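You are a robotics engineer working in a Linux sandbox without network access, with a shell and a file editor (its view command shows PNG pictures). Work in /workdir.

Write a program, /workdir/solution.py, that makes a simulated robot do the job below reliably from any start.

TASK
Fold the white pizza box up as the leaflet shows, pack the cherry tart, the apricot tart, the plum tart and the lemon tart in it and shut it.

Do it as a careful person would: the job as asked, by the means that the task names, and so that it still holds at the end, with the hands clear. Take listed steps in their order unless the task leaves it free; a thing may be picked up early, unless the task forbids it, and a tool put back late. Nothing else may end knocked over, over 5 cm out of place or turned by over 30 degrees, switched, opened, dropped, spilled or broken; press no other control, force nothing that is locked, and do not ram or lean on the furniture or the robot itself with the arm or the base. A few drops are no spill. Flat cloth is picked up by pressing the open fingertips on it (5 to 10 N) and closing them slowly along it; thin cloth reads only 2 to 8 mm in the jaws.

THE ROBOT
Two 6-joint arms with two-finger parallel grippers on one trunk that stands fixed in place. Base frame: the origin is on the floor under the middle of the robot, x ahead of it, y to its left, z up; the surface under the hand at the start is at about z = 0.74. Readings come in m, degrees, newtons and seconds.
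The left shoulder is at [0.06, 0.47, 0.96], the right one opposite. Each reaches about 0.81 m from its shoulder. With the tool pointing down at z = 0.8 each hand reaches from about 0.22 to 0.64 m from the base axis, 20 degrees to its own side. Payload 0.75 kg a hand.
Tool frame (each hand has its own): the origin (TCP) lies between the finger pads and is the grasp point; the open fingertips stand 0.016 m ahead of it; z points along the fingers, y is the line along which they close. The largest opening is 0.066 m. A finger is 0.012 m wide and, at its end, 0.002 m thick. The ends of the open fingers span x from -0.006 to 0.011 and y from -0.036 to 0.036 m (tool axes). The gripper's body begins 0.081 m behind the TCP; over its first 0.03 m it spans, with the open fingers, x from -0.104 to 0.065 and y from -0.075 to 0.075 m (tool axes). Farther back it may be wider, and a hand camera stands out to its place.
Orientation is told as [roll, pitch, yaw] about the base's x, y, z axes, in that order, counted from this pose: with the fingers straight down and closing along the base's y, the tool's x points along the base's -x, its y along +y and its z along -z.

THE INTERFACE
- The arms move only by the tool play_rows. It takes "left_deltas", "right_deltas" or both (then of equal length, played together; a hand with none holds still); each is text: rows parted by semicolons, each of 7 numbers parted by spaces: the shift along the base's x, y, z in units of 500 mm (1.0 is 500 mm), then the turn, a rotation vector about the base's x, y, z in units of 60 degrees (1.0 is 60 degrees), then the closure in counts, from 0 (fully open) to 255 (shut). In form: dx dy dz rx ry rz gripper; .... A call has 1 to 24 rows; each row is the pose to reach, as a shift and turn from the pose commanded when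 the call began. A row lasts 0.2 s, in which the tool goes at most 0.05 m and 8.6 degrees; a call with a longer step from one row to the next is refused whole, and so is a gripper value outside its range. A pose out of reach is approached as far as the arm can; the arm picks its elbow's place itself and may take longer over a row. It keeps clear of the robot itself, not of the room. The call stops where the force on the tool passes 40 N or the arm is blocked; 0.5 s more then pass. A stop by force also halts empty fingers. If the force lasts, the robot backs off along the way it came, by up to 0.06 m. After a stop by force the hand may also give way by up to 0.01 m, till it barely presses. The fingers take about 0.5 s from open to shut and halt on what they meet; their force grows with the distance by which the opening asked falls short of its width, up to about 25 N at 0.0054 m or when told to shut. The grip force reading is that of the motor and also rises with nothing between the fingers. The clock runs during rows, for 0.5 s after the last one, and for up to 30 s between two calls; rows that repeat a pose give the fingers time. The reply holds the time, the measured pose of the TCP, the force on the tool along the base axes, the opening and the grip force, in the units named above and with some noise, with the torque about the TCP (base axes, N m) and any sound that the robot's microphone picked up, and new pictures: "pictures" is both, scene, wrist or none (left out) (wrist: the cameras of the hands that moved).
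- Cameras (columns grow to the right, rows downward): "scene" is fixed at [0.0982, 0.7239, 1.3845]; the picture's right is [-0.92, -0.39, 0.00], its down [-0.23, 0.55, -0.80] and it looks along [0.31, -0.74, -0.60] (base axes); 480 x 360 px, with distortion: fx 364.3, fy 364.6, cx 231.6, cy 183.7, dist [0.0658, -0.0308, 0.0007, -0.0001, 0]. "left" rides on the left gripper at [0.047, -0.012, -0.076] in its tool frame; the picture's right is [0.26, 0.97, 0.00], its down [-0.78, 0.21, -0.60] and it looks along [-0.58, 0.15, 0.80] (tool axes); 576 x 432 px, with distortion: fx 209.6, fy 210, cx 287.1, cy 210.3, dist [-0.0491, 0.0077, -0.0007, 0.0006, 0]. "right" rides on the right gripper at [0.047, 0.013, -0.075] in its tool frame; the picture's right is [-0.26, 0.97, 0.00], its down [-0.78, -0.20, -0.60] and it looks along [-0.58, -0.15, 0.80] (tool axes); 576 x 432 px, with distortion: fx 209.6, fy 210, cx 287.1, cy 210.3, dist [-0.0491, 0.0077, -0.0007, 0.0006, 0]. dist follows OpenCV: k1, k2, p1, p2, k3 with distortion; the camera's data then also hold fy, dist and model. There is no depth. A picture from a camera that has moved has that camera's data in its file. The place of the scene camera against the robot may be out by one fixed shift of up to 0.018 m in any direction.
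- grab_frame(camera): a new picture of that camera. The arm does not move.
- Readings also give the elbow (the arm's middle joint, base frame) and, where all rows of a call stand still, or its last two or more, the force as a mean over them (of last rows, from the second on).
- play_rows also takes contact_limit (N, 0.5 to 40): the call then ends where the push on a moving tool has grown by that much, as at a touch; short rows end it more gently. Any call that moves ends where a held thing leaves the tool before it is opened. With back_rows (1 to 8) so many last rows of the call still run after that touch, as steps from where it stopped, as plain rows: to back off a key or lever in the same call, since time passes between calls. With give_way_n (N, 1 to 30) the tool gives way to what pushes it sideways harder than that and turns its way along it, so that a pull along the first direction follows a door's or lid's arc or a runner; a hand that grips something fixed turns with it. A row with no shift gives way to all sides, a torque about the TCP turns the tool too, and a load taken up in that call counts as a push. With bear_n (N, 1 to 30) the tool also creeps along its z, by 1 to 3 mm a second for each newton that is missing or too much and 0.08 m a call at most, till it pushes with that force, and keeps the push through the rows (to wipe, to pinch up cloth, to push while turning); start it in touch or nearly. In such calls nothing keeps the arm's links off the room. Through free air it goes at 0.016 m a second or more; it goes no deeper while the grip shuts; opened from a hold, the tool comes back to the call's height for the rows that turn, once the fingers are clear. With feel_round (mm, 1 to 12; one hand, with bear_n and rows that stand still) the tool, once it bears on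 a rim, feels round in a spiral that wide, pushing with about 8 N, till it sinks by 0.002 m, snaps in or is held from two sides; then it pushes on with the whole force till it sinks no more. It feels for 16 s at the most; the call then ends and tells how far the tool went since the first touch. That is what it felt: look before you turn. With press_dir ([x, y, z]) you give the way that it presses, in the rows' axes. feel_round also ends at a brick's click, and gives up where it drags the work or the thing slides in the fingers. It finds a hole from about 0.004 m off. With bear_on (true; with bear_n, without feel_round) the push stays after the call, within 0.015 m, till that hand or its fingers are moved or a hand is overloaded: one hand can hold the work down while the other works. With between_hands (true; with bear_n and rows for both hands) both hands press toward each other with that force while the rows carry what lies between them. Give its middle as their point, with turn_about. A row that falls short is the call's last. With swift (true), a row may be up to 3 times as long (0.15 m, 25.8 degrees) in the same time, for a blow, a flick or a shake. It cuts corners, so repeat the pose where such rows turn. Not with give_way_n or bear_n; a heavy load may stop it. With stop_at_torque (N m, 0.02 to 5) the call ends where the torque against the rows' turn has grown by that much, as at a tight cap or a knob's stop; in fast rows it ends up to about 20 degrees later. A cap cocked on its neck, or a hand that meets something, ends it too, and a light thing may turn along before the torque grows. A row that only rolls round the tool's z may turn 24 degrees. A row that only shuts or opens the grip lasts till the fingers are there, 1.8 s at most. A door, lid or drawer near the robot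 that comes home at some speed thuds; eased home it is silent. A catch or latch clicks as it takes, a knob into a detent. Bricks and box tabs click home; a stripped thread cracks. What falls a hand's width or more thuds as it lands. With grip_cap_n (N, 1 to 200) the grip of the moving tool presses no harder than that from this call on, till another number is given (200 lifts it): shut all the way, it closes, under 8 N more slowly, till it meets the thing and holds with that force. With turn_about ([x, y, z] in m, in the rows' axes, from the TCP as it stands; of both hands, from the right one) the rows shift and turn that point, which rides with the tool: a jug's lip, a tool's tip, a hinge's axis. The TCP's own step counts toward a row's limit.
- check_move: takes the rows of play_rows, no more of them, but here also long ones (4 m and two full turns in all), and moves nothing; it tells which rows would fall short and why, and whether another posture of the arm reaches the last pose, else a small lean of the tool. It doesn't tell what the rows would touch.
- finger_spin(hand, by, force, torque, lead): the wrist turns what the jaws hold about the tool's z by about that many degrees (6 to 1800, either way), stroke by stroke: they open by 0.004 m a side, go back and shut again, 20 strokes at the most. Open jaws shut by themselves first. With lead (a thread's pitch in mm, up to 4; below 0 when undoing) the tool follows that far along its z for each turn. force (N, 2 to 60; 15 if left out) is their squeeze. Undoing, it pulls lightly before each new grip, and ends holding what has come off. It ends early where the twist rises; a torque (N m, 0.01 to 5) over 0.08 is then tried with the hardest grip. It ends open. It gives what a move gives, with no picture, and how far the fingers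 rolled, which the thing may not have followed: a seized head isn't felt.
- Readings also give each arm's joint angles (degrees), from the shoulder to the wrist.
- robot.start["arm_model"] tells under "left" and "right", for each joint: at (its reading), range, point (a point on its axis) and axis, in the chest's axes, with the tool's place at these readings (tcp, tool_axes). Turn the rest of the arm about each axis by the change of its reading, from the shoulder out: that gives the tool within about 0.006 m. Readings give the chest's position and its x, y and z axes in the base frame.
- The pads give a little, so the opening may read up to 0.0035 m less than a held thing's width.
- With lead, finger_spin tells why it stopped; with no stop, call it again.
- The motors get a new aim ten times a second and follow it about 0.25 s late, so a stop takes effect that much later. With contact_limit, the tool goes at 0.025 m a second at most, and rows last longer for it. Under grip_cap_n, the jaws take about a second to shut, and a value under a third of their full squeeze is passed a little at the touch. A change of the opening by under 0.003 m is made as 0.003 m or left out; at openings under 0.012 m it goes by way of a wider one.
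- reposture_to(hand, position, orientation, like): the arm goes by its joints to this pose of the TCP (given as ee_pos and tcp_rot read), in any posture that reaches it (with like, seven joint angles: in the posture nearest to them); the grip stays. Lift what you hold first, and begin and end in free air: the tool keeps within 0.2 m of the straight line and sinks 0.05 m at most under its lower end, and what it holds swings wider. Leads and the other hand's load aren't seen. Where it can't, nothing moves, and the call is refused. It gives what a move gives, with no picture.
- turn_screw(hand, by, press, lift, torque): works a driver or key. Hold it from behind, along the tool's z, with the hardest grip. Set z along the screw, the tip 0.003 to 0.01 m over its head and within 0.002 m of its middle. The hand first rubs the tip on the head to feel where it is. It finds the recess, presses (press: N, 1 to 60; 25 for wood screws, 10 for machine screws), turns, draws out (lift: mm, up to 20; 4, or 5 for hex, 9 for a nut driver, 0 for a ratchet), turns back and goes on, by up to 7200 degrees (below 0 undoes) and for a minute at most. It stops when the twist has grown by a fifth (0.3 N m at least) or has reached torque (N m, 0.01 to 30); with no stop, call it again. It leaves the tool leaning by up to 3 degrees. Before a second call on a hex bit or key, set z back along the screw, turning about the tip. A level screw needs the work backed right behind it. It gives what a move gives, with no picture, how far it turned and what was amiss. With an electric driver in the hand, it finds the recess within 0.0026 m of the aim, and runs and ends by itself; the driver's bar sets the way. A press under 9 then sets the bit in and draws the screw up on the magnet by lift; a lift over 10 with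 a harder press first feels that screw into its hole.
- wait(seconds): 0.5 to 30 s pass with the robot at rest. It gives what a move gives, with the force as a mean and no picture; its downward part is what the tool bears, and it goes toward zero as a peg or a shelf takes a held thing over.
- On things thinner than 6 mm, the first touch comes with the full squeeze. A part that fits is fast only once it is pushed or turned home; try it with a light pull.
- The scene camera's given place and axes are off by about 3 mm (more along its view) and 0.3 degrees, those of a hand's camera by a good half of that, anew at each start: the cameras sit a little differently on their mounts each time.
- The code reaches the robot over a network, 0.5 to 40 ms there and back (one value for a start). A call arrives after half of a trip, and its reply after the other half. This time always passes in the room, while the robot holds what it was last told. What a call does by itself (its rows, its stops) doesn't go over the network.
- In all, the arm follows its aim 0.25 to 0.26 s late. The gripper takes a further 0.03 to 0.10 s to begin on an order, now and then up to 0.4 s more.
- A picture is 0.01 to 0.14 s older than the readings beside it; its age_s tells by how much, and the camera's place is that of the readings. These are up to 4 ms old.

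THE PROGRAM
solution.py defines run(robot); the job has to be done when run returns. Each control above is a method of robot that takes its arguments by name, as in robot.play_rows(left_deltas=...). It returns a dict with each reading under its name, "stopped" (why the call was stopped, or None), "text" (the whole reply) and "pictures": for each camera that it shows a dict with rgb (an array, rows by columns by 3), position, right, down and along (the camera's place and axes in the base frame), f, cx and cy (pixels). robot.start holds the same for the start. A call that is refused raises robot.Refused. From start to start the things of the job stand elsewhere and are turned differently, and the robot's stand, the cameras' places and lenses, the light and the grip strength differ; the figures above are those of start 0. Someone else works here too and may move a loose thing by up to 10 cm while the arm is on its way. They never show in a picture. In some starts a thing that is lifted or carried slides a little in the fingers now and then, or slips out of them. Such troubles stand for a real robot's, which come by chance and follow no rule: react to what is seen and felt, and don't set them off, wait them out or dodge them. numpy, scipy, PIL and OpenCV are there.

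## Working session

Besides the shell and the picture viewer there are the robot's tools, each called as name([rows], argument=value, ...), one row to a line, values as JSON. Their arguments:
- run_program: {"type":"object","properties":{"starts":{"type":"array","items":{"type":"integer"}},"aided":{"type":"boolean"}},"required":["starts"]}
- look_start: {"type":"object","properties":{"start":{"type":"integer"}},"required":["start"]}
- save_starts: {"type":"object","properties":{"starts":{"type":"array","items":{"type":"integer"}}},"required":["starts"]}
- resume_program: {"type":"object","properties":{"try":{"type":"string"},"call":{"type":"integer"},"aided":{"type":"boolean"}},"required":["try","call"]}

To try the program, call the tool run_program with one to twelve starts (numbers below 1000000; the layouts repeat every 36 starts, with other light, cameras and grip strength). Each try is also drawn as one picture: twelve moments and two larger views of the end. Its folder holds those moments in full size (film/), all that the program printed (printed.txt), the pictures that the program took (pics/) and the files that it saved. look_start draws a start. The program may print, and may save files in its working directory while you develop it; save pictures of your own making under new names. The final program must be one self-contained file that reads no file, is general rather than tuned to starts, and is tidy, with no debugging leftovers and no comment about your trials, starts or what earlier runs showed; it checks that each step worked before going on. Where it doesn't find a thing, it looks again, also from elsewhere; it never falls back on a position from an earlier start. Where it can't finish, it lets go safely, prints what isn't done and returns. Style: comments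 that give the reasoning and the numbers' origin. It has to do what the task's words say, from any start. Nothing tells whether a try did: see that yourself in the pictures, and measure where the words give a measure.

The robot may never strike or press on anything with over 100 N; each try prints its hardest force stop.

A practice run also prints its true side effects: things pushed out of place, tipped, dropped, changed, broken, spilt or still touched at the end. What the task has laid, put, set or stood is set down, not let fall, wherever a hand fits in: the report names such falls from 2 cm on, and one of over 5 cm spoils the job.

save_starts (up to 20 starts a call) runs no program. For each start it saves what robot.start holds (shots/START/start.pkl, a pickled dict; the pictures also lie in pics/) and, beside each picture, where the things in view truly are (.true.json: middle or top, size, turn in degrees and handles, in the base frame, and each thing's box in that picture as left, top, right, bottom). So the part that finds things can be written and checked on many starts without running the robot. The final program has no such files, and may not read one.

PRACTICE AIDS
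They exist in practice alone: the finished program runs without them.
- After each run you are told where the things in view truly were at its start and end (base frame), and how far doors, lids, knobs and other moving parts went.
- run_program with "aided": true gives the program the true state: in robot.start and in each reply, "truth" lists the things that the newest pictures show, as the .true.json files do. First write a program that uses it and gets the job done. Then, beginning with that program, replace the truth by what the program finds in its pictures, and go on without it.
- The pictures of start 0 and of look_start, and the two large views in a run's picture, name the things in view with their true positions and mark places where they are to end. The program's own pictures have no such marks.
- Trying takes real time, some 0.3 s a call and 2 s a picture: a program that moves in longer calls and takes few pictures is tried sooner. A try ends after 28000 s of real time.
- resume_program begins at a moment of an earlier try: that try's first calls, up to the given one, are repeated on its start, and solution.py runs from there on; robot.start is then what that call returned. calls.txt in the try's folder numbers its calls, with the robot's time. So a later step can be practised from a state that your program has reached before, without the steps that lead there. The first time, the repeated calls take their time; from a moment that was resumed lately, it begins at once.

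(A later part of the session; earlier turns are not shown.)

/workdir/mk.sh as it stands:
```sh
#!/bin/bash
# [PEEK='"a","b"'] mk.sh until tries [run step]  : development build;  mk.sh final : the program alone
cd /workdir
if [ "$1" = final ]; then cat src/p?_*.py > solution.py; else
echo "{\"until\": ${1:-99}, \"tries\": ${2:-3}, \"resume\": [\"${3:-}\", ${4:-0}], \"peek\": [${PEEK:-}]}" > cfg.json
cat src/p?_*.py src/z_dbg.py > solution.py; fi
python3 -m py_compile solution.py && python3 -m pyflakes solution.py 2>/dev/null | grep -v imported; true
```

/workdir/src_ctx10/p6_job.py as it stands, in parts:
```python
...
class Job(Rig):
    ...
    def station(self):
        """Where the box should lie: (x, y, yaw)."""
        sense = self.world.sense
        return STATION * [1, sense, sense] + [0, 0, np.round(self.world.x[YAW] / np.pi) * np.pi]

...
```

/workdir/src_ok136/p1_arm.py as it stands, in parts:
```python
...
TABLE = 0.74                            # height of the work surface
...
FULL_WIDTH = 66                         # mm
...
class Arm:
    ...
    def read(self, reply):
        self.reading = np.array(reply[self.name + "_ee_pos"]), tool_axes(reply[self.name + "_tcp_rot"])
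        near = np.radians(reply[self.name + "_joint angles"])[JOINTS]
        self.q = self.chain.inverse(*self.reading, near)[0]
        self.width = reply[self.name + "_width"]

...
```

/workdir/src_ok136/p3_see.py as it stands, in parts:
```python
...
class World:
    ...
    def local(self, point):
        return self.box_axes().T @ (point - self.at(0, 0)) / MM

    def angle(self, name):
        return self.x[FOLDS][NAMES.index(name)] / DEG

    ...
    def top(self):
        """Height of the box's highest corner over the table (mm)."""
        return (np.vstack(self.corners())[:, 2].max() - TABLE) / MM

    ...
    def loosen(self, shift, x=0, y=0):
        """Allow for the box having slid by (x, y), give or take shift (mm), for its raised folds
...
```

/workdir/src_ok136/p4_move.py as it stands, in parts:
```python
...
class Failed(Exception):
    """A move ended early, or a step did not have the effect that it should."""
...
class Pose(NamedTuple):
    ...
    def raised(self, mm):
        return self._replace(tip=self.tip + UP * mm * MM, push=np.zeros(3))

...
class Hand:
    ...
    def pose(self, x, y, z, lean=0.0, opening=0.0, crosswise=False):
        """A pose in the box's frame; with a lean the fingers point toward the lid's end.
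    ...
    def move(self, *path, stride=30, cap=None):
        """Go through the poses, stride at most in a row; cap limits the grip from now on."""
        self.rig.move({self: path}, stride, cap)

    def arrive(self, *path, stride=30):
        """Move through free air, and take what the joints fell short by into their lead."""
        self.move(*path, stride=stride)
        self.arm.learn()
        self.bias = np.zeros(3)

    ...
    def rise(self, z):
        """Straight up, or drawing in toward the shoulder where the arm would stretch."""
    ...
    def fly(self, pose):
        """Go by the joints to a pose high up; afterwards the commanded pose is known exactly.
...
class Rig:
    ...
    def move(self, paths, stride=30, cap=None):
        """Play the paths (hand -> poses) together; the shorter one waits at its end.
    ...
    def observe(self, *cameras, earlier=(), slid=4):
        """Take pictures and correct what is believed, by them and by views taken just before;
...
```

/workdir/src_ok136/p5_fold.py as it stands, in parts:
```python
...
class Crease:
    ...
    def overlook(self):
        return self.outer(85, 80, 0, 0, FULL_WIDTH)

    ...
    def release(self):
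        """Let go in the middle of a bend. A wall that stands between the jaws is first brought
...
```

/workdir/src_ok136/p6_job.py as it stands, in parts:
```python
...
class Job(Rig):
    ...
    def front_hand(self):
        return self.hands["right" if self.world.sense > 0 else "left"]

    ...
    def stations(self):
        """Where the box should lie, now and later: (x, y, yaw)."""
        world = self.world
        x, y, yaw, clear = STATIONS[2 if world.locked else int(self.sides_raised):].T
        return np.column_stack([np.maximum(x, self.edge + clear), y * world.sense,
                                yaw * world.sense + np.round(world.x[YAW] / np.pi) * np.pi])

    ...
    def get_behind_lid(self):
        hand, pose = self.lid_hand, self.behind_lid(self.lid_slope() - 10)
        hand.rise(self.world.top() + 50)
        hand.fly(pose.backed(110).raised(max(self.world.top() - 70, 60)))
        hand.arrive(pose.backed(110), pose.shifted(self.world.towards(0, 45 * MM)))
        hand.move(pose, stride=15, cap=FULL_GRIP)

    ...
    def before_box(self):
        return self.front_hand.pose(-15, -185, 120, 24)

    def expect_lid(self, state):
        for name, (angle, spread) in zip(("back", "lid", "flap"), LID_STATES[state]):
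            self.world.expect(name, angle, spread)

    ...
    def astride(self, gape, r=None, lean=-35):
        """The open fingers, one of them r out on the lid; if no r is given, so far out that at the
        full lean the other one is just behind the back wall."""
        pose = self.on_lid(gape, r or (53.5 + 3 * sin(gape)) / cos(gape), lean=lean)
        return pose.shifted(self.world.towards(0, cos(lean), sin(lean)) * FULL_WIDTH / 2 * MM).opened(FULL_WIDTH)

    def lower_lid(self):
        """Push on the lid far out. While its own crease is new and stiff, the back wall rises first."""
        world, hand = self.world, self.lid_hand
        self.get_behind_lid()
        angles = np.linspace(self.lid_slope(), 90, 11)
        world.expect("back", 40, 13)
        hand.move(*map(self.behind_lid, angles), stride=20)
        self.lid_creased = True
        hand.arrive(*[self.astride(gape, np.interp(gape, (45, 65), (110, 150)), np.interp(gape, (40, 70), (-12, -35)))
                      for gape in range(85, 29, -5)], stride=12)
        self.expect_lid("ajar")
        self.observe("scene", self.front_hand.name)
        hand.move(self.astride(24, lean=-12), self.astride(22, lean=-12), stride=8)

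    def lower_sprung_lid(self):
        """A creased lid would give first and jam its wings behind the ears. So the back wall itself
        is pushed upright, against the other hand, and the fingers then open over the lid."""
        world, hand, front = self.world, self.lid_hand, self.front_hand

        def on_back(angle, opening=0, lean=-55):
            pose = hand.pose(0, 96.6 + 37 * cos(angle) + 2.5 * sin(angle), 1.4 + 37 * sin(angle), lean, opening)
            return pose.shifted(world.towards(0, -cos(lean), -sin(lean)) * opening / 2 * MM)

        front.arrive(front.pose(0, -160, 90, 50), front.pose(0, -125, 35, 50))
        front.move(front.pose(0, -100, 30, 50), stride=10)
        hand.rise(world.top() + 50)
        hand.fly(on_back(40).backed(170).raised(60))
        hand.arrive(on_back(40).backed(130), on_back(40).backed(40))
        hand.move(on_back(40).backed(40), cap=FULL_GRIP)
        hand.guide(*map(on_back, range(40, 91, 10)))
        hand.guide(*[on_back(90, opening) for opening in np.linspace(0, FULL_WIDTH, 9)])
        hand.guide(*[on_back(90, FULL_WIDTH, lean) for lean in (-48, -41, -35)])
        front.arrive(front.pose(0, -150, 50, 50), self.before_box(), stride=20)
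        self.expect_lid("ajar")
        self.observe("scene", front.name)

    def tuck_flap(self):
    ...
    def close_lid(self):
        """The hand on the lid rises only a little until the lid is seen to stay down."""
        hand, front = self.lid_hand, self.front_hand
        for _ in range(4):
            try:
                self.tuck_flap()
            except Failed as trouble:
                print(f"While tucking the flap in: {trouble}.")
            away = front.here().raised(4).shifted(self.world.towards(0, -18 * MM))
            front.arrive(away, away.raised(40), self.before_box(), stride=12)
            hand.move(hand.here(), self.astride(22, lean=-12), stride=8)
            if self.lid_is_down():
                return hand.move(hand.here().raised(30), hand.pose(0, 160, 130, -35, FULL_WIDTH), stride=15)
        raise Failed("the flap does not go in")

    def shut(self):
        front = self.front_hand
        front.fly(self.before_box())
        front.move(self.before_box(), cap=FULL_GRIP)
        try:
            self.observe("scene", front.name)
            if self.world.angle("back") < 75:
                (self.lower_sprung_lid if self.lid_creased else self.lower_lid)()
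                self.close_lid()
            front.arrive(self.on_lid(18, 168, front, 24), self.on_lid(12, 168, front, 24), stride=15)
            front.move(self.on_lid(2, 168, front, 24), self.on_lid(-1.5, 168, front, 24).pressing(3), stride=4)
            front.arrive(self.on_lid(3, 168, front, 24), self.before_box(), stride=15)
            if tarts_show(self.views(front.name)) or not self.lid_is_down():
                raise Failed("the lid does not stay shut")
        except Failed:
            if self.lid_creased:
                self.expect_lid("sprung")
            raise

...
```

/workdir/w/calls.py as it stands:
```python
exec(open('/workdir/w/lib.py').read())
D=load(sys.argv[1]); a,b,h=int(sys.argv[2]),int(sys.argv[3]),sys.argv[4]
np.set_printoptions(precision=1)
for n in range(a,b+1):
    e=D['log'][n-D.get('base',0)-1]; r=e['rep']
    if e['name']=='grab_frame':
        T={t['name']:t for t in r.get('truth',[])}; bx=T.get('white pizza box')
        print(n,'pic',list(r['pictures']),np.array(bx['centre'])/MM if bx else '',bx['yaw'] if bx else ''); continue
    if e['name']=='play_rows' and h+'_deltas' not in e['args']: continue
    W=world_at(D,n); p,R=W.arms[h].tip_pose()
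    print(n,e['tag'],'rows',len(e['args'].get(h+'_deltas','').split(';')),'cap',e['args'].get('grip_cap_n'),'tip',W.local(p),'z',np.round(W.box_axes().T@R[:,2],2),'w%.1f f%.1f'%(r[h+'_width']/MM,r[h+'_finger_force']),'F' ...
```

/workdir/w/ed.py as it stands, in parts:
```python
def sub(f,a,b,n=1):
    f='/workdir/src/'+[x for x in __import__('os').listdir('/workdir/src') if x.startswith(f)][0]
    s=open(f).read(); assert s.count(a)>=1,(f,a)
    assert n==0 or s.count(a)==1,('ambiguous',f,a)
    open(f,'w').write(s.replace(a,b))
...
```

```bash
cd /workdir && grep -n -B3 -A3 "reach" runs/137_start112/out.txt | cut -c1-200 | head -90; sed -n 1,215p src/p5_fold.py
```

```text
66-267   swing_ear/observe l q0.31 box 401 -50 -2.8 err -31.5 9.4 12.2 be-=60.0~25(8.8) play 0.23
67-267   swing_ear/observe l q0.96 box 428 -63 -15.6 err -4.1 -3.9 -0.6 be-=17.5~4(8.8) play 0.23
68-271   swing_ear/observe l q0.98 box 426 -63 -15.9 err -5.6 -3.7 -0.9 be-=74.9~1(74.3) play 0.23
69:While folding the back ears in: a pose is out of the left hand's reach.
70-284   <module>/find_box_again slr q0.99 box 427 -63 -15.6 err -5.0 -3.5 -0.6 play 0.21
71-284   <module>/find_box_again slr q0.99 box 427 -62 -15.6 err -4.8 -3.4 -0.6 play 0.20
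72-289   drag/observe lr q0.99 box 430 -63 -15.6 err -2.5 -4.1 -0.6 play 0.26
--
112-540   measure/observe ll q1.00 box 415 -39 -7.7 err -0.9 -5.5 -0.7 wing-=23.3~1(24.7) play 0.21
113-556   measure/observe ll q0.97 box 417 -41 -7.8 err -1.3 -5.2 0.2 wing-=42.7~1(41.8) be+=79.6~1(?75.5) play 0.17
114-568   measure/observe ll q0.94 box 419 -43 -7.6 err -0.3 -5.8 -0.6 wing-=68.9~0(68.8) be+=79.7~1(?75.5) play 0.17
115:While bending the wing-: a pose is out of the left hand's reach.
116-578   measure/observe ll q0.96 box 418 -44 -7.7 err -0.9 -5.1 -0.7 wing-=69.1~0(68.8) be+=79.8~1(?75.5) play 0.16
117:While bending the wing-: a pose is out of the left hand's reach.
118-588   measure/observe ll q0.96 box 418 -45 -7.4 err -1.2 -4.6 -0.4 wing-=69.2~0(68.8) be+=80.0~1(?75.5) play 0.13
119:While bending the wing-: a pose is out of the left hand's reach.
120-598   measure/observe ll q0.96 box 418 -46 -7.5 err -1.3 -4.6 -0.5 wing-=69.0~0(68.8) be+=80.1~1(?75.5) play 0.09
121:While bending the wing-: a pose is out of the left hand's reach.
122-608   measure/observe ll q0.96 box 416 -45 -7.7 err -1.2 -4.4 -0.7 wing-=68.7~0(68.8) be+=80.0~1(?75.4) play 0.20
123:While bending the wing-: a pose is out of the left hand's reach.
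124-618   measure/observe ll q0.97 box 416 -46 -7.7 err -1.3 -5.3 0.3 wing-=69.1~0(68.8) be+=80.1~1(?75.4) play 0.07
125:While bending the wing-: a pose is out of the left hand's reach.
126-628   measure/observe ll q0.96 box 415 -46 -7.9 err -1.3 -5.0 0.1 wing-=68.8~0(68.8) be+=80.1~1(?75.4) play 0.14
127:While bending the wing-: a pose is out of the left hand's reach.
128-638   measure/observe ll q0.93 box 415 -48 -8.1 err -1.1 -4.6 -0.1 wing-=69.2~0(68.8) be+=80.1~1(?75.4) play 0.11
129:While bending the wing-: a pose is out of the left hand's reach.
130-648   measure/observe ll q0.96 box 415 -49 -8.1 err -0.6 -5.2 -0.1 wing-=69.0~0(68.8) be+=80.3~1(?75.4) play 0.14
131:While bending the wing-: a pose is out of the left hand's reach.
132-While folding the lid's wings: the wing- does not stay up.
133-664   <module>/find_box_again slr q0.97 box 413 -50 -8.3 err -2.6 -4.3 -0.3 wing-=63.4~2(68.8) be+=80.3~1(?75.4) play 0.10
134-664   <module>/find_box_again slr q0.97 box 413 -50 -8.3 err -2.6 -4.1 -0.3 wing-=63.4~2(68.8) be+=80.3~1(?75.4) play 0.10


# ---------------------------------------------------------------------------------------------
# Working on one crease. A crease keeps about 0.63 of the farthest bend that it has had, less
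# 10 degrees (measured), so a wall stands upright only after a bend to about 160 degrees.

def springback(farthest):
    return 0.63 * farthest - 10


class Crease:
    """A hand at work across a crease, with one finger inside it and one outside.

    Places are (inward of the crease, over the table); a positive tilt leans the hand over the box.
    """

    def __init__(self, hand, name, along=0.0):
        self.hand, self.world, self.name = hand, hand.world, name
        _, point, axis, outline = PANELS[name]
        self.out = np.cross(UP, axis)
        self.place = point / MM + np.abs(axis) * along
        self.length = np.median(np.sort((outline - point[:2]) @ self.out[:2])[-2:]) / MM
        self.dip = 2.1                  # how far the outer fingertip reaches down a flat wall's edge
        self.press = 19                 # N on the inner fingertip; the joints' friction reads as up to 20 more
        self.shove = 4 if name == "inner" else 8    # N, see bite; less where the arm would read it as too much

    def outer(self, inward, z, tilt, width=0.0, ask=None, push=(0, 0)):
        """The pose with the outer fingertip at this place; push is (inward, down)."""
        world, out = self.world, self.world.towards(*self.out)
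        across = out * cos(tilt) + UP * sin(tilt)
        usual = self.hand.pose(0, 0, 0, crosswise=abs(self.out[0]) > 0.5).axes[:, 1]
        tip = world.at(*self.place[:2], z + self.hand.level) - (out * inward + across * width / 2) * MM
        return Pose(tip, frame(out * sin(tilt) - UP * cos(tilt), across * np.sign(usual @ out)),
                    width if ask is None else ask, -out * push[0] - UP * push[1])

    def inner(self, inset, rise, tilt, width, ask=None, press=0.0, shove=0.0):
        """The pose with the inner fingertip inset from the crease and rise over the card."""
        return self.outer(inset - width * cos(tilt), CARD / MM + rise + width * sin(tilt), tilt, width, ask, (shove, press))

    def on_wall(self, angle, r, tilt, ask, press=0.0):
        """The pose with the middle of the fingertips r up a wall that stands at this angle."""
        return self.outer(-r * cos(angle), CARD / MM / 2 + r * sin(angle), tilt, 0, ask, (0, press))

    def inner_tip(self):
        """Inset of the inner fingertip and its rise over the card, as read."""
        tip, axes = self.hand.here()[:2]
        across = axes[:, 1] * np.sign(axes[:, 1] @ self.world.towards(*self.out))
        local = self.world.local(tip - across * self.hand.width * MM / 2)
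        return (self.place - local) @ self.out, local[2] - self.hand.level - CARD / MM

    def hover(self, angle):
        """Over the crease, with the open fingers either side of the wall's plan."""
        return self.inner(4, max(25, self.length * sin(angle) + 10), 0, min(self.length + 12, FULL_WIDTH))

    def overlook(self):
        return self.outer(85, 80, 0, 0, FULL_WIDTH)

    def measure(self):
        """The wall's angle. From one place two angles can look alike, so it is seen from two."""
        hand = self.hand
        if hand.height < 90:
            hand.move(self.hover(90), stride=15)
        hand.arrive(self.overlook())
        earlier = hand.rig.views(hand.name)
        hand.arrive(self.hover(90))
        hand.rig.observe(hand.name, earlier=earlier)
        if self.world.doubt(self.name) > 6:
            raise Failed(f"the {self.name} can't be made out")
        return self.world.angle(self.name)

    def seat(self, angle, tilt, inset):
        """Set the inner fingertip by the crease and bring the outer finger up to the wall's edge."""
        hand, span = self.hand, self.length * cos(angle) + 3 * sin(angle) + inset
        wide, aim = self.length + 12, inset + 2
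        hand.arrive(self.inner(aim, 12, tilt, span, wide), stride=15)
        hand.move(self.inner(aim, 0, tilt, span, wide, 6), stride=4, cap=FULL_GRIP)
        hand.level = np.clip(hand.level + self.inner_tip()[1], -6, 6)
        # pressed so lightly, the box slides until the edge and the crease just fit between the fingers
        hand.move(self.inner(aim, 0, tilt, span, span + 5, 6), *[self.inner(aim, 0, tilt, span, span, 6)] * 2, stride=6)
        return self.inner_tip()[0], span

    def bite(self, angle, farthest=52):
        """Pinch a low wall between its edge and its crease and tilt the hand, so that the outer
        finger takes the edge along by friction. Friction also has to keep the inner fingertip
        from sliding under that grip; an inward shove hands part of this over to the table.
        Press and shove ease off with the tilt, to stay under the force stop."""
        hand, start, press = self.hand, -self.dip / self.length / DEG, self.press
        inset, span = self.seat(angle, start, -2)
        self.world.expect(self.name, angle + 24, 14)
        hand.move(self.inner(inset, 0, start, span, span, press), stride=6)
        hand.move(*[self.inner(inset, 0, start, span, 0, press)] * 2, cap=11)
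        inset, reached = self.inner_tip()[0], 0
        slid = 0.6 * span < hand.width < span - 4
        # A new crease resists most at about 20 degrees, with 0.24 N m. A wall that slopes
        # already needs less friction, and may rise between the jaws and let them close.
        caps, shove, least = ((13, 16, 16, 16), self.shove, span - 8) if angle < 12 else ((12, 12, 13, 13), 4, 8)
        for tilt, cap, ease in zip((9, 18, 28, farthest), caps, (0, 0, 1, 4)):
            if hand.width > least:
                hand.move(self.inner(inset, 0, tilt, hand.width, 0, press - ease, shove - ease), stride=6, cap=cap)
                reached = tilt if hand.width > least else reached
        if reached < 25:
            self.shove = min(self.shove + 3, 11)
        # Too deep, the outer fingertip stands on the table and the inner one, unloaded, slides;
        # too shallow, the outer one misses the edge.
        if reached < 18 and angle < 4:
            self.dip = np.clip(self.dip + (-0.6 if slid else 0.4), 0.7, 3)
        if hand.width < (least if reached < 25 else min(least, span / 2)):
            return self.release()
        width, inset, wide = hand.width, self.inner_tip()[0], self.length + 10
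        tilt = min(springback(angle + farthest), 35)
        hand.move(*[self.inner(inset, 0, farthest, width + 2, width + 4, 12)] * 2, self.inner(inset, 0, tilt + 5, width + 4, press=9),
                  self.inner(inset + 1, 2, tilt, width + 4), *[self.inner(inset + 3, 3, tilt, wide)] * 2, stride=8)
        hand.move(self.inner(inset + 3, 6, 0, wide), self.hover(40), stride=12)

    def stand_up(self, angle, tilt):
        """Shut the jaws on a wall that slopes enough to rise between them, then tilt it farther."""
        hand = self.hand
        inset, span = self.seat(angle, 0, 2)
        self.world.expect(self.name, (angle + springback(86 + tilt)) / 2 + 5, 15)
        hand.move(self.inner(inset, 0, 0, span, span, self.press), stride=6, cap=20)
        hand.move(*[self.inner(inset - 2, 0, 0, width, width - 3, self.press - 3) for width in np.linspace(span, 3, 10)],
                  *[self.inner(inset - 2, 0, 0, 2, 0, self.press - 3)] * 2, stride=6)
        self.check_grip()
        inset, back = self.inner_tip()[0], springback(86 + tilt) - 77
        hand.move(self.inner(inset + 1, 0, tilt, 2, 0, 12), stride=10, cap=FULL_GRIP)
        hand.move(self.inner(inset, 0, back, 2, 0, 5), self.inner(inset + 4, 3, back, 14, 24),
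                  self.on_wall(back + 83, self.length + 12, back, 24), stride=10)

    def overbend(self, angle):
        """Take the wall half way up, where the gripper's body clears the box at a tilt of 56.
        Outward the hand tilts by only 7 degrees; at the far walls the arm can't reach much more."""
        hand, r = self.hand, self.length / 2 + 1
        hand.move(self.on_wall(angle + 2, self.length + 12, -7, 26), self.on_wall(angle + 2, r, -7, 26), stride=10, cap=FULL_GRIP)
        self.world.expect(self.name, 75, 13)
        hand.move(*[self.on_wall((angle + 78) / 2, r, -7, 0)] * 3)
        self.check_grip()
        hand.move(*[self.on_wall(85 + t, r, t, 0, 8) for t in (0, 8, 16, 24, 32, 40, 48, 52, 56, 56)], stride=10)
        hand.move(*[self.on_wall(85 + t, r, t, 0, 8) for t in (45, 30, 15, 0)], self.on_wall(78, r, -7, 0), stride=12)
        hand.move(*[self.on_wall(78, r, -7, 24)] * 2, self.on_wall(82, self.length + 12, -7, 24), stride=15)

    def fold_over(self):
        """Pin the card with the inner fingertip, just beyond the wall's reach, and shut the outer
        finger on the wall until it lies almost flat. So nothing pushes the box along."""
        hand = self.hand

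        def at(width, press):
            # at these tilts the wall's edge rolls on the outer finger without sliding, until the
            # fingertip takes over, 28 mm up the wall; at the least width the wall lies at 163 degrees
            tilt = np.interp(width, (17.6, 25.4, 35, 48, 63), (27.4, 38.4, 39.8, 34.4, 25))
            return self.inner(self.length + 2, 0, tilt, width, press=press)

        hand.arrive(at(FULL_WIDTH, 0).raised(45), at(FULL_WIDTH, 0).raised(25), stride=20)
        hand.move(at(FULL_WIDTH, 0).raised(10), stride=10, cap=FULL_GRIP)
        self.world.expect(self.name, 85, 13)
        hand.move(at(FULL_WIDTH, 6), at(FULL_WIDTH, self.press - 3), stride=4)
        hand.move(*[at(width, self.press - 3) for width in (*np.linspace(63, 17.6, 16), 17.6, 17.6)], stride=6)
        hand.move(at(25, 9), at(33, 7), at(42, 5), at(52, 4), at(FULL_WIDTH, 2), at(FULL_WIDTH, 0).raised(4), stride=8)
        hand.move(at(FULL_WIDTH, 0).raised(35), stride=15)

    def check_grip(self):
        if not 1.2 < self.hand.width < 5:
            raise Failed(f"the {self.name} is not between the fingers")

    def release(self):
        """Let go in the middle of a bend. A wall that stands between the jaws is first brought
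        back upright: let spring from far over, it can clamp the fingertip in its crease."""
        hand, crease, out = self.hand, self.world.at(*self.place), self.world.towards(*self.out)
        here = hand.here()
        tilt = np.arcsin(here.axes[:, 2] @ out)
        if 1.2 < hand.width < 16 and tilt > 10 * DEG and np.linalg.norm(here.tip - crease) < 40 * MM:
            backs = [turn(np.cross(UP, out) * tilt * t) for t in np.linspace(0, 1, 5)]
            hand.move(*[Pose(crease + R @ (here.tip - crease), R @ here.axes, here.opening).pressing(5) for R in backs], stride=10)
        hand.withdraw()

    def set_to(self, rest):
        """Bend the wall in stages, each chosen by the angle seen, until it rests at this angle."""
        hand = self.hand
        hand.fly(self.overlook().raised(30))
        # A press near the table's edge would tip the box, and the robot's shelf is in the way there.
        # After a setback the box has just been placed as well as can be.
        overbent, start, nearest = False, self.world.at(0, 0), max(hand.rig.edge + 0.012, 0.3)
        if hand.rig.setbacks:
            nearest = min(nearest, self.world.at(*self.place[:2])[0] - 5 * MM)
        for _ in range(12):
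            angle = self.measure()
            if angle >= rest:
                return hand.rise(100)
            if np.linalg.norm(self.world.at(0, 0) - start) > 22 * MM or self.world.at(*self.place[:2])[0] < nearest:
                raise Failed("the box has slid from its station")
            try:
                if angle < 30:
                    self.bite(max(angle, 0), 52 if rest > 20 else 41)
                elif angle < 58:
                    self.stand_up(angle, 48 if rest > 50 else 10)
                elif rest < 80 or angle < (68 if overbent else 74):
                    self.overbend(angle)
                    overbent = True
                else:
                    self.fold_over()
            except Failed as trouble:
                print(f"While bending the {self.name}: {trouble}.")
                if "force" in str(trouble):
                    self.press, self.shove = max(self.press - 1.5, 13), max(self.shove - 3, 0)
                self.release()
                hand.fly(self.overlook().raised(30))
        raise Failed(f"the {self.name} does not stay up")


def swing_ear(hand, end, s, start, farthest, rest):
    """Swing an ear in with the shut fingers, half way up it, until it rests at this angle."""
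    world, name = hand.world, named(end + " ear", s)
    e, r, lean = (-1, 43, 25) if end == "front" else (1, 38, -32)

    def at(angle, r=r):
        hinge = 91.5 + 25 / np.tan(world.angle(named("side", s)) * DEG)
```

```bash
cd /workdir && sed -n 50,72p runs/137_start112/out.txt | cut -c1-200; python3 w/calls.py 137_start112 250 268 left | cut -c1-200;  python3 w/calls.py 137_start112 250 268 right | grep -v pic | cut -c1-200; sed -n 208,357p src/p5_fold.py
```

```text
187   measure/observe rr q0.99 box 424 -115 -6.0 err -1.1 -3.7 -0.0 play 0.35
203   measure/observe rr q0.99 box 433 -111 -5.9 err -1.5 -4.3 0.1 side-=21.8~1(22.1) play 0.36
219   measure/observe rr q0.95 box 435 -109 -6.2 err -0.3 -4.5 -0.2 side-=36.4~1(38.5) play 0.44
231   measure/observe rr q0.98 box 436 -109 -6.3 err -0.3 -4.4 -0.3 side-=67.1~0(68.4) play 0.42
241   measure/observe rr q0.95 box 434 -107 -5.9 err -0.1 -4.5 0.1 side-=75.9~0(77.1) play 0.46
== STEP 4 folding the back ears in call 242 t405 real 292 level 0.0 0.5 
247   drag/observe lr q1.00 box 431 -107 -6.1 err -2.7 -4.3 -0.1 play 0.06
255   centre/drag slr q1.00 box 411 -50 -6.1 err -3.5 -4.0 -0.1 play 0.17
255   centre/drag slr q1.00 box 411 -51 -6.1 err -3.1 -5.2 -0.1 play 0.17
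255   centre/drag slr q1.00 box 411 -52 -6.1 err -2.6 -6.3 -0.1 play 0.17
255   centre/drag slr q1.00 box 412 -53 -6.1 err -2.2 -7.4 -0.1 play 0.17
255   centre/drag slr q0.06 box 431 -100 -9.8 err 16.7 -54.2 -3.8 play 0.11
263   fold_ears/observe lr q1.00 box 412 -49 -6.3 err -4.3 -4.8 -0.3 play 0.22
267   swing_ear/observe l q0.23 box 412 -50 -6.4 err -20.2 8.8 8.6 be-=60.0~25(8.8) play 0.22
267   swing_ear/observe l q0.53 box 401 -46 -0.6 err -31.2 12.8 14.4 be-=60.0~25(8.8) play 0.22
267   swing_ear/observe l q0.54 box 401 -44 -0.6 err -31.2 14.9 14.4 be-=60.0~25(8.8) play 0.22
267   swing_ear/observe l q0.31 box 401 -50 -2.8 err -31.5 9.4 12.2 be-=60.0~25(8.8) play 0.23
267   swing_ear/observe l q0.96 box 428 -63 -15.6 err -4.1 -3.9 -0.6 be-=17.5~4(8.8) play 0.23
271   swing_ear/observe l q0.98 box 426 -63 -15.9 err -5.6 -3.7 -0.9 be-=74.9~1(74.3) play 0.23
While folding the back ears in: a pose is out of the left hand's reach.
284   <module>/find_box_again slr q0.99 box 427 -63 -15.6 err -5.0 -3.5 -0.6 play 0.21
284   <module>/find_box_again slr q0.99 box 427 -62 -15.6 err -4.8 -3.4 -0.6 play 0.20
289   drag/observe lr q0.99 box 430 -63 -15.6 err -2.5 -4.1 -0.6 play 0.26
250 centre/drag rows 24 cap None tip [-30.1 265.2   4.5] z [ 0.2 -0.1 -1. ] w0.3 f0.1 F [ 12.5 -12.2   4.5] 
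251 centre/drag rows 10 cap None tip [-38.1 280.9   4.3] z [ 0.2 -0.1 -1. ] w0.3 f0.0 F [-0.5 -1.3  9.3] 
252 centre/drag rows 9 cap None tip [-36.5 277.6 105.9] z [ 0.2 -0.2 -1. ] w0.3 f0.0 F [ 3.3 -2.5 -1.7] 
253 pic ['scene'] [414. -46. 742.] -6.0
254 pic ['left'] [414. -46. 742.] -6.0
255 pic ['right'] [414. -46. 742.] -6.0
256 fly/reposture rows 1 cap None tip [  1.8 148.8 120.9] z [ 0.  -0.5 -0.9] w0.3 f0.0 F [-14.4  10.1  -0.3] 
257 fly/reposture rows 1 cap None tip [  2.1 148.2 122. ] z [ 0.  -0.5 -0.9] w0.3 f0.0 F [-14.3   9.3   0.5] 
261 <module>/fold_ears rows 4 cap None tip [-29.2 119.   90.4] z [ 0.  -0.5 -0.9] w0.3 f0.0 F [ 1.3 -1.4 -1. ] 
262 pic ['left'] [416. -44. 741.] -6.0
263 pic ['right'] [416. -44. 741.] -6.0
264 fold_ears/swing_ear rows 8 cap None tip [-120.3  128.8   22.6] z [-0.  -0.5 -0.8] w0.3 f0.2 F [-5.1  6.1 -1.3] 
265 fold_ears/swing_ear rows 13 cap None tip [-69.9  66.7  23. ] z [-0.  -0.5 -0.8] w0.4 f0.5 F [-0.5  2.3 -1.7] 
266 fold_ears/swing_ear rows 13 cap None tip [-74.6  95.7  84.9] z [ 0.  -0.5 -0.8] w0.3 f0.0 F [ 4.9 -6.1 -1.1] 
267 pic ['left'] [432. -59. 741.] -15.0
268 fold_ears/swing_ear rows 6 cap None tip [-108.5  135.4   21. ] z [-0.  -0.5 -0.8] w0.3 f0.0 F [-0.9  2.1 -0.6] 
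250 centre/drag rows 24 cap None tip [-22.6 -75.2   4.7] z [ 0.1  0.  -1. ] w0.0 f25.5 F [ -7.2 -17.4  14.9] 
251 centre/drag rows 10 cap None tip [-32.3 -57.4   4.7] z [ 0.1  0.  -1. ] w0.0 f25.0 F [ 6.7 -2.2  6.6] 
252 centre/drag rows 9 cap None tip [-31.5 -56.6 106.3] z [ 0.1  0.  -1. ] w0.0 f24.9 F [-0.2 -0.9 -2.1] 
256 fly/reposture rows 1 cap None tip [  -5.3 -110.8  106.4] z [ 0.1  0.  -1. ] w0.0 f25.0 F [ 2.7  4.  -2. ] 
257 fly/reposture rows 1 cap None tip [ -0.3 -22.6 120.4] z [-0.   0.4 -0.9] w0.0 f25.1 F [-13.2 -10.7   1.2] 
258 fold_ears/hold rows 6 cap None tip [ -1.  -23.5  14.9] z [ 0.   0.4 -0.9] w0.0 f25.4 F [-8.5 -6.4  0.2] 
259 fold_ears/hold rows 5 cap None tip [ -1.8 -22.5   4.3] z [-0.   0.4 -0.9] w0.0 f25.8 F [-6.2 -5.9  7.9] 
260 fold_ears/hold rows 4 cap None tip [ -1.9 -22.5   4.3] z [-0.   0.4 -0.9] w0.0 f25.6 F [-2.  -1.7 11. ] 

def swing_ear(hand, end, s, start, farthest, rest):
    """Swing an ear in with the shut fingers, half way up it, until it rests at this angle."""
    world, name = hand.world, named(end + " ear", s)
    e, r, lean = (-1, 43, 25) if end == "front" else (1, 38, -32)

    def at(angle, r=r):
        hinge = 91.5 + 25 / np.tan(world.angle(named("side", s)) * DEG)
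        return hand.pose(s * (hinge - r * sin(angle)), e * (93.2 + r * cos(angle)), 22.5, lean)

    for _ in range(3):
        if world.doubt(name) < 6 and world.angle(name) >= rest:
            return
        first = min(start, world.angle(name) - 32)
        hand.move(at(first, r + 4).raised(55), at(first, r + 4))
        world.expect(name, 60, 25)
        hand.move(*[at(a) for a in np.linspace(first + 15, farthest, 11)], stride=12)
        hand.arrive(*[at(a) for a in np.linspace(farthest, 50, 6)], at(50).raised(55), at(75, 20).raised(60), stride=20)
        hand.rig.observe(hand.name)
        farthest += 3
    if world.doubt(name) > 6 or world.angle(name) < rest:
        raise Failed(f"the {name} does not stay in")


class Hem(Crease):
    """The front wall with its narrow top and its inner wall, which fold over the front ears.
    The other hand pins the floor meanwhile."""

    def __init__(self, hand):
        super().__init__(hand, "front")

    @staticmethod
    def along(angle):
        return np.array([-cos(angle), sin(angle)])

    def on_inner(self, wall, top, hem, d):
        """The place d along the inner wall; hem is the sum of the top's and the inner wall's angles."""
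        return 48 * self.along(wall) + 6.8 * self.along(wall + top) + d * self.along(wall + hem)

    def crease_top(self):
        """Slide the jaws over the lifted inner wall up to the narrow top, bend that by 110
        degrees, and with the same grip lift the front wall far enough for a finger to go under."""
        hand, world, at = self.hand, self.world, self.outer
        wall, top, inner = map(world.angle, ("front", "top", "inner"))
        edge, high = self.on_inner(wall, top, top + inner, 47.6)
        low, tilt = max(high - 12, 5), max(wall + top + inner, 35) - 90
        hand.move(at(edge - 20, low + 65, -20, 30), cap=FULL_GRIP)
        hand.arrive(at(edge - 16, low + 15, tilt, 30), stride=20)
        hand.rig.observe(hand.name, slid=0.5)
        hand.guide(at(edge - 14, low + 1, tilt, 30), gain=(0.8, 0.8))
        hand.guide(at(edge - 12, low, tilt, 30), at(edge + 7, max(low - 10, 5), tilt, 30))
        for name, angle, spread in (("front", 15, 12.5), ("top", 35, 25), ("inner", 12, 6)):
            world.expect(name, angle, spread)
        hand.guide(at(-57, 17, -52, 30, push=(2, -2)))
        # the fingertips have to end on the top, which lies 48 to 55 mm from the front wall's foot
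        for opening in (16, 5, 5, 5):
            hand.guide(self.on_wall(26, 51, -50, opening, -2))
            if opening == 5 and abs(np.linalg.norm((world.local(hand.here().tip) - self.place - UP * (hand.level + 1.4))[1:]) - 51) < 1:
                break
        hand.guide(*[self.on_wall(26, 51, -50, 0, -2)] * 3, gain=(0, 0))
        self.check_grip()
        hand.guide(at(-48, 14, -20, 2, 0, (-1, 3)), at(-48.5, 6, 10, 2, 0, (0, 5)), at(-48, 4, 35, 2, 0, (0, 7)), gain=(0, 0))
        self.check_grip()

        def lifted(angle, force, ask=0):
            return at(-48.5 * cos(angle), 2.5 + 48.5 * sin(angle), min(angle - 20, 15), 2, ask, (force * sin(angle), -force * cos(angle)))

        hand.guide(at(-48.5, 4, -10, 2, 0, (0, 3)), gain=(0, 0))
        hand.bias = hand.bias / 2
        hand.guide(*[lifted(angle, min(angle / 4, 4)) for angle in range(10, 51, 10)])
        free = lifted(25, 0, 24)
        hand.guide(lifted(35, 0), lifted(25, 0), free, free, gain=(0, 0))
        # from straight above the inner wall would be seen edge-on
        hand.arrive(at(-60, 100, 5, 2, 24), at(-100, 110, -20, FULL_WIDTH), stride=15)
        self.world.expect("front", 23, 6)

    def clasp(self, wall, hem, r, push, d=36):
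        """The pose with the outer fingertip r up the front wall and the inner one d along the inner wall."""
        top = np.interp(hem, (66, 100, 130, 160, 180), (59, 83, 92, 95, 75))   # its share, as measured
        inner = self.on_inner(wall, top, hem, d) - 1.4 * self.along(wall + hem + 90)
        outer = (inner[1] if r is None else r) * self.along(wall) - 1.4 * self.along(wall + 90)
        gap = inner - outer
        return self.outer(outer[0], outer[1] + 1.4, -np.arctan2(gap[1], gap[0]) / DEG, np.linalg.norm(gap), push=push)

    def roll_over(self):
        """Raise the front wall with the lower finger, fold the hem over with the upper one, and
        go down astride it until the inner wall stands on the floor."""
        hand, at, clasp = self.hand, self.outer, self.clasp

        def arc(angle):
            return at(-40 * cos(angle) - 1.4 * sin(angle), 1.4 + 40 * sin(angle) - 1.4 * cos(angle), -62, FULL_WIDTH,
                      push=(4.2 * sin(angle), -4.2 * cos(angle)))

        hand.move(at(-100, 110, -20, FULL_WIDTH), cap=FULL_GRIP)
        hand.arrive(at(-110, 44, -62, FULL_WIDTH), stride=20)
        hand.guide(at(-76, 25, -62, FULL_WIDTH), at(-58, 14, -62, FULL_WIDTH), at(-38, 10, -62, FULL_WIDTH), gain=(0, 0.5))
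        for name, angle, spread in (("front", 55, 20), ("top", 62, 8), ("inner", 50, 28)):
            self.world.expect(name, angle, spread)
        for angles in (range(24, 61, 6), (66, 72), (76, 80)):
            hand.guide(*map(arc, angles), gain=(0.8, 0.5))
        # The hem bears on the ears and so draws the sides upright, but it also pushes the ears
        # inward, where they would prop it. Eased once, it lets them spring back.
        for stretch in ([(80, 40, (4, 0))] * 3 + [(80, 66, (4, 0))], [(82, 75, (2, 3)), (82, 85, (2, 3))],
                        [(84, 92, (0, 5)), (84, 100, (0, 5)), (86, 108, (0, 6))],
                        [(86, 100, (2, 2)), (86, 90, (2, 2)), (86, 80, (4, 0)), (86, 70, (4, 0))],
                        [(86, 85, (2, 3)), (87, 92, (0, 5)), (87, 100, (0, 5)), (87, 108, (0, 5))]):
            hand.guide(*[clasp(wall, hem, 39, push) for wall, hem, push in stretch], gain=(0.6, 0))
        hand.guide(clasp(89, 119, None, (0, 6)), clasp(89, 125, None, (0, 6)), stride=5, gain=(0.5, 0))
        # The tabs meet the floor at 158 degrees; till then the fingers slide down easily.
        for hem, d in ((138, 37), (148, 42), (153, 46), (154, 47)):
            pose = clasp(89, hem, None, (0, 2), d)
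            # opened for a moment, lest the robot take that slide for a lost grip and stop
            hand.guide(*[pose.opened(hand.width + 5)] * 2 * (hem == 148), pose, stride=5, gain=(0.4, 0.6))
        # Scraping the tabs over the floor takes about all of the grip, even this low down. If they
        # stick, a roll of the hand lifts the inner wall a little, and the arm helps to push.
        for roll, outward in ((0, 0), (8, 3), (11, 6), (11, 6)):
            if hand.width > 12:
                hand.guide(*[at(-1.5, hand.height, tilt, 9, 0, (-outward, 0)) for tilt in (0, -roll, -roll, -roll, 0, 0)], gain=(0, 0))

    def lock(self):
        """With the hem pinched: ease the grip, so that the tabs can drop, and draw them down."""
        hand = self.hand
        if not 6.5 < hand.width < 12:
            raise Failed("the hem is not folded between the fingers")
        for name, angle in (("front", 89.5), ("top", 80), ("inner", 100)):
            self.world.expect(name, angle, 4)
        for s in SIDES:
            self.world.expect(named("side", s), 88.7, 1)
            self.world.expect(named("front ear", s), 89.5, 1)
        pose = hand.here()
        for cap in (13, 7, 5, 4):
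            hand.move(*[pose] * 3, cap=cap)
        for down in (1.5, 3, 4):
            if hand.rig.clicks < 2:
                hand.move(*[pose.raised(-down).pressing(3)] * 3, stride=4)
        pose = hand.here().opened(24)
        hand.move(pose, pose, pose.raised(60), stride=15, cap=FULL_GRIP)

    def press_home(self):
        """Press on the top, with the fingertips across it lest they wedge into a crease. More
        than about 20 N there would tip the box."""
        hand = self.hand
        pose = hand.pose(0, -93, 52.5, opening=30, crosswise=True)
        hand.fly(pose.raised(55))
        hand.arrive(pose.raised(12))
        hand.rig.observe(hand.name)
        pose = hand.pose(0, -93, 52.5, opening=30, crosswise=True)
        hand.move(pose.raised(3), pose.pressing(6), *[pose.pressing(14)] * 2, stride=4)
        hand.move(pose, pose.raised(50), stride=15)
        hand.move(pose.raised(65).shifted(self.world.towards(0, -0.09)))
```

```bash
cd /workdir && cat > w/e20.py <<'E'
exec(open('w/ed.py').read())
sub('p5', '''                self.release()
                hand.fly(self.overlook().raised(30))
''', '''                self.release()
                if "reach" in str(trouble):
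                    raise Failed("the box has to be placed anew") from None
                hand.fly(self.overlook().raised(30))
''')
sub('p6', '''    def lower_lid(self):
        """Push on the lid far out. While its own crease is new and stiff, the back wall rises first."""
        world, hand = self.world, self.lid_hand
        self.get_behind_lid()
''', '''    def back_up_front(self):
        """Set the shut fingers against the front wall, or a push on the lid may slide the box.
        If it has slid already, they first push it back to its station."""
        world, front = self.world, self.front_hand
        for _ in range(3):
            front.arrive(front.pose(0, -160, 90, 50), front.pose(0, -125, 35, 50))
            front.move(front.pose(0, -100, 30, 50), stride=10)
            slid = world.local(np.r_[self.stations()[0][:2], TABLE])[1]
            if slid < 25:
                return
            front.move(front.pose(0, slid - 100, 30, 50), stride=4)
            world.loosen(8, 0, slid)
            self.leave_front(slid=6)
        raise Failed("the box does not slide to its station")

    def leave_front(self, slid=4):
        front = self.front_hand
        front.arrive(front.pose(0, -150, 50, 50), self.before_box(), stride=20)
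        self.observe("scene", front.name, slid=slid)

    def lower_lid(self):
        """Push on the lid far out. While its own crease is new and stiff, the back wall rises first."""
        world, hand = self.world, self.lid_hand
        self.get_behind_lid()
''')
sub('p6', '''        self.expect_lid("ajar")
        self.observe("scene", self.front_hand.name)
        hand.move(self.astride(24''', '''        self.expect_lid("ajar")
        self.leave_front()
        hand.move(self.astride(24''')
sub('p6', '''        is pushed upright, against the other hand, and the fingers then open over the lid."""
        world, hand, front = self.world, self.lid_hand, self.front_hand
''', '''        is pushed upright, and the fingers then open over the lid."""
        world, hand = self.world, self.lid_hand
''')
sub('p6', '''        front.arrive(front.pose(0, -160, 90, 50), front.pose(0, -125, 35, 50))
        front.move(front.pose(0, -100, 30, 50), stride=10)
        hand.rise(world.top() + 50)
''', '''        hand.rise(world.top() + 50)
''')
sub('p6', '''        front.arrive(front.pose(0, -150, 50, 50), self.before_box(), stride=20)
        self.expect_lid("ajar")
        self.observe("scene", front.name)
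''', '''        self.expect_lid("ajar")
        self.leave_front()
''')
sub('p6', '''                (self.lower_sprung_lid if''', '''                self.back_up_front()
                (self.lower_sprung_lid if''')
sub('p6', '''hand.pose(0, 160, 130, -35, FULL_WIDTH), stride=15)
        raise''', '''hand.pose(0, 160, 130, -35, FULL_WIDTH), stride=15)
            if self.world.angle("back") + self.world.angle("lid") < 143:
                break                   # the fingers are not on the lid where they should be
        raise''')
E
python3 w/e20.py; grep -n "def loosen" -A22 src/p3_see.py; grep -n "def place" -A14 src/p3_see.py;  grep -n "def expect" -A14 src/p3_see.py; grep -n "def search" -A40 src/p3_see.py
```

```text
205:    def loosen(self, shift, x=0, y=0):
206-        """Allow for the box having slid by (x, y), give or take shift (mm), for its raised folds
207-        having crept, and for the joints' play."""
208-        self.x[PLACE] += self.towards(x, y) * MM
209-        spread = np.zeros(SIZE)
210-        spread[PLACE][:2], spread[YAW] = shift * MM, shift / 3 * DEG
211-        spread[FOLDS] = [DEG * (self.angle(name) > 3 and self.doubt(name) < 3 and not (self.locked and name in LOCKED_FOLDS))
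212-                         for name in NAMES]
213-        for state in ARM_STATE.values():
214-            spread[state][PLAY] = JOINT_PLAY / 3
215-        self.P += np.diag(spread ** 2)
216-
217-    # ---- cameras
218-
219-    def view(self, name, picture):
220-        view = View(picture, self.arms.get(name))
221-        self.aim(view)
222-        solids = list(SHELF)
223-        for hand, arm in self.arms.items():
224-            ahead, behind = arm_solids(arm)
225-            solids += ahead if hand == name else ahead + behind
226-        view.hide(solids)
227-        return view
425:    def place(self, x, y, yaw, shift, turned):
426-        self.reset(PLACE.start, x, shift * MM)
427-        self.reset(PLACE.start + 1, y, shift * MM)
428-        self.reset(YAW, yaw, turned * DEG)
429-
430-    # ---- the fingertips
431-
432-    def sight_fingertips(self, view):
433-        """Learn from the outline of the open fingers how the camera sits; False if it doesn't show."""
434-        arm, prior = view.arm, self.x.copy()
435-        lines = np.vstack([FINGER_LINES * [1, s, 1] + [0, s * arm.width / 2, 0] for s in SIDES])
436-        along = np.repeat(lines[:, 1] - lines[:, 0], 5, 0)
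437-        points = np.repeat(lines[:, 0], 5, 0) + along * np.tile(np.linspace(0.1, 0.9, 5), 6)[:, None]
438-        inside = np.repeat(lines.reshape(2, -1, 3).mean(1), 15, 0)
439-        for half in (11, 6, 3, 3):
193:    def expect(self, name, angle, spread):
194-        self.reset(FOLDS.start + NAMES.index(name), angle * DEG, spread * DEG)
195-
196-    def lock(self):
197-        self.locked = True
198-        for name, angle in LOCKED_FOLDS.items():
199-            self.expect(name, angle, 0.3)
200-
201-    def forget_play(self, arm):
202-        for k in np.arange(SIZE)[ARM_STATE[arm.name]][PLAY]:
203-            self.reset(k, 0, JOINT_PLAY)
204-
205-    def loosen(self, shift, x=0, y=0):
206-        """Allow for the box having slid by (x, y), give or take shift (mm), for its raised folds
207-        having crept, and for the joints' play."""
404:    def search(self, views, turns, reach, blur):
405-        """Place and yaw, within these turns (degrees) and reach (m) of the present ones, at which
406-        the bright patch in the views best fits the box. The views may disagree by blur (m)."""
407-        cards = []
408-        for view in views:
409-            seen, shade, warmth = view.plan(TABLE, view.shade, view.warmth)
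410-            seen &= warmth < np.median(view.warmth) + 0.08      # neither crust nor a wooden floor
411-            levels = np.clip(shade * 40, 0, 255).astype(np.uint8)
412-            split = cv2.threshold(levels[seen], 0, 255, cv2.THRESH_OTSU)[0] if seen.any() else 0
413-            cards.append((np.where(levels > split, 1, -1) * seen).astype(np.float32))
414-        within = np.linalg.norm(PLAN - self.x[PLACE][:2], axis=2) < reach
415-        slack = np.ones((2 * int(blur / CELL) + 1,) * 2, np.uint8)
416-        yaw, results = self.x[YAW], []
417-        for change in turns:
418-            self.x[YAW] = yaw + change * DEG
419-            maps = [self.likeness(view, card) for view, card in zip(views, cards)]
420-            score = np.where(within, sum(cv2.dilate(m, slack) + m / 2 for m in maps), -np.inf)
421-            results.append((score.max(), *PLAN.reshape(-1, 2)[score.argmax()], self.x[YAW]))
422-        self.x[YAW] = yaw
423-        return max(results)[1:]
424-
425-    def place(self, x, y, yaw, shift, turned):
426-        self.reset(PLACE.start, x, shift * MM)
427-        self.reset(PLACE.start + 1, y, shift * MM)
428-        self.reset(YAW, yaw, turned * DEG)
429-
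430-    # ---- the fingertips
431-
432-    def sight_fingertips(self, view):
433-        """Learn from the outline of the open fingers how the camera sits; False if it doesn't show."""
434-        arm, prior = view.arm, self.x.copy()
435-        lines = np.vstack([FINGER_LINES * [1, s, 1] + [0, s * arm.width / 2, 0] for s in SIDES])
436-        along = np.repeat(lines[:, 1] - lines[:, 0], 5, 0)
437-        points = np.repeat(lines[:, 0], 5, 0) + along * np.tile(np.linspace(0.1, 0.9, 5), 6)[:, None]
438-        inside = np.repeat(lines.reshape(2, -1, 3).mean(1), 15, 0)
439-        for half in (11, 6, 3, 3):
440-            self.aim(view)
441-            p, R = arm.true_pose(view.q)[:2]
442-            pixels, _, normal, slope, _ = view.across(points @ R.T + p, along @ R.T)
443-            outward = np.sign(((pixels - view.project(inside @ R.T + p)[0]) * normal).sum(1))
444-            steps, shade = view.profiles(pixels, normal * outward[:, None], half + 4)[:2]
```

```bash
cd /workdir && cat w/x8.py; ./mk.sh 99 10 137_start113 16; grep -n "" runs/137_start113/calls.txt | sed -n 775,793p | cut -c1-120
```

```text
# experiment: go on from the logged state at call 162 of run 133_start87
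_steps = Job.steps
def steps(self):
    D = pickle.load(open('/workdir/runs/133_start87/log.pkl', 'rb')); st = D['log'][161]['state']
    self.world.x[:] = st['x']; self.world.P = st['P'].astype(float); self.world.P = (self.world.P + self.world.P.T) / 2
    for h, hand in self.hands.items():
        hand.level = st['level'][h]; hand.arm.read(PROXY._r.start); hand.arm.goal = hand.arm.q.copy(); hand.arm.slacken(np.zeros(3))
    self.front_hand.rise(110)
    return _steps(self)
Job.steps = steps
775:775 1318.7 s play_rows
776:776 1319.8 s play_rows
777:777 1321.0 s play_rows
778:778 1323.1 s play_rows
779:779 1326.7 s play_rows
780:780 1329.0 s play_rows
781:781 1330.5 s play_rows
782:782 1331.6 s play_rows
783:783 1333.7 s play_rows
784:784 1335.1 s reposture_to
785:785 1336.2 s play_rows
786:786 1338.8 s play_rows
787:787 1340.2 s reposture_to
788:788 1341.3 s play_rows
789:789 1341.3 s grab_frame
790:790 1341.3 s grab_frame
791:791 1341.3 s grab_frame
792:792 1345.1 s reposture_to
793:793 1346.2 s play_rows
```

resume_program(try="runs/137_start113", call=694, aided=true)

```text
start 113: the program ran to its end; ended at 1275 s after 47 calls; force stops 2, the hardest at 40 N; side effects: none; picture: runs/138_start113/film.png
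truly, at the start (base frame, m): white pizza box middle [0.338, -0.009, 0.741], turned 35.0 degrees; cherry tart middle [0.242, 0.395, 0.751], turned -3.0 degrees; white pizza box inside top [0.337, -0.008, 0.743], turned 35.0 degrees; apricot tart middle [0.34, -0.297, 0.751], turned 53.0 degrees; plum tart middle [0.381, 0.446, 0.751], turned -166.0 degrees; lemon tart middle [0.544, -0.215, 0.751], turned -90.0 degrees; white pizza box right back ear middle [0.363, 0.156, 0.741], turned to 0.0 degrees (shut 90.0, open 0.0); white pizza box right lid wing middle [0.286, 0.247, 0.741], turned to 0.0 degrees (shut 90.0, open 0.0); white pizza box front wall middle [0.408, -0.108, 0.741], turned to -0.0 degrees (shut 90.0, open 0.0); white pizza box left front ear middle [0.315, -0.176, 0.741], turned to -0.0 degrees (shut 90.0, open 0.0); white pizza box back wall middle [0.268, 0.089, 0.741], turned to -0.0 degrees (shut 90.0, open 0.0); white pizza box wall top middle [0.424, -0.13, 0.741], turned to -0.0 degrees (shut 90.0, open 0.0); white pizza box right side middle [0.433, 0.058, 0.741], turned to 0.0 degrees (shut 90.0, open 0.0); white pizza box left side middle [0.244, -0.076, 0.741], turned to 0.0 degrees (shut 90.0, open 0.0); white pizza box inner wall middle [0.44, -0.152, 0.741], turned to 0.0 degrees (shut 90.0, open 0.0); white pizza box lid middle [0.201, 0.183, 0.741], turned to -0.0 degrees (shut 90.0, open 0.0)
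truly, at the end (base frame, m): white pizza box inside top [0.416, -0.037, 0.743], turned -3.0 degrees; white pizza box wall top middle [0.411, -0.132, 0.79], turned to 83.5 degrees (shut 90.0, open 0.0); white pizza box front wall middle [0.411, -0.136, 0.766], turned to 89.4 degrees (shut 90.0, open 0.0); white pizza box inner wall middle [0.412, -0.129, 0.767], turned to 95.6 degrees (shut 90.0, open 0.0); pizza box leaflet middle [0.721, 0.174, 0.873], turned -85.0 degrees; white pizza box back wall middle [0.42, 0.059, 0.766], turned to 87.5 degrees (shut 90.0, open 0.0)
truly, parts that move: white pizza box right back ear turns from 90 (shut) to 0 (open) degrees: 0 at the start, -7.9 to 169.4 on the way, 89.8 at the end; white pizza box right lid wing turns from 90 (shut) to 0 (open) degrees: 0 at the start, 0 to 158.7 on the way, 87.8 at the end; white pizza box front wall turns from 90 (shut) to 0 (open) degrees: -0 at the start, -0.2 to 90.8 on the way, 89.4 at the end; white pizza box left front ear turns from 90 (shut) to 0 (open) degrees: -0 at the start, -13.8 to 150.3 on the way, 89.6 at the end; white pizza box back wall turns from 90 (shut) to 0 (open) degrees: -0 at the start, -0.8 to 90.5 on the way, 87.5 at the end; white pizza box wall top turns from 90 (shut) to 0 (open) degrees: -0 at the start, -0.4 to 106.3 on the way, 83.5 at the end; white pizza box right side turns from 90 (shut) to 0 (open) degrees: 0 at the start, 0 to 140.7 on the way, 89.6 at the end; white pizza box left side turns from 90 (shut) to 0 (open) degrees: 0 at the start, 0 to 141.6 on the way, 89.6 at the end
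```

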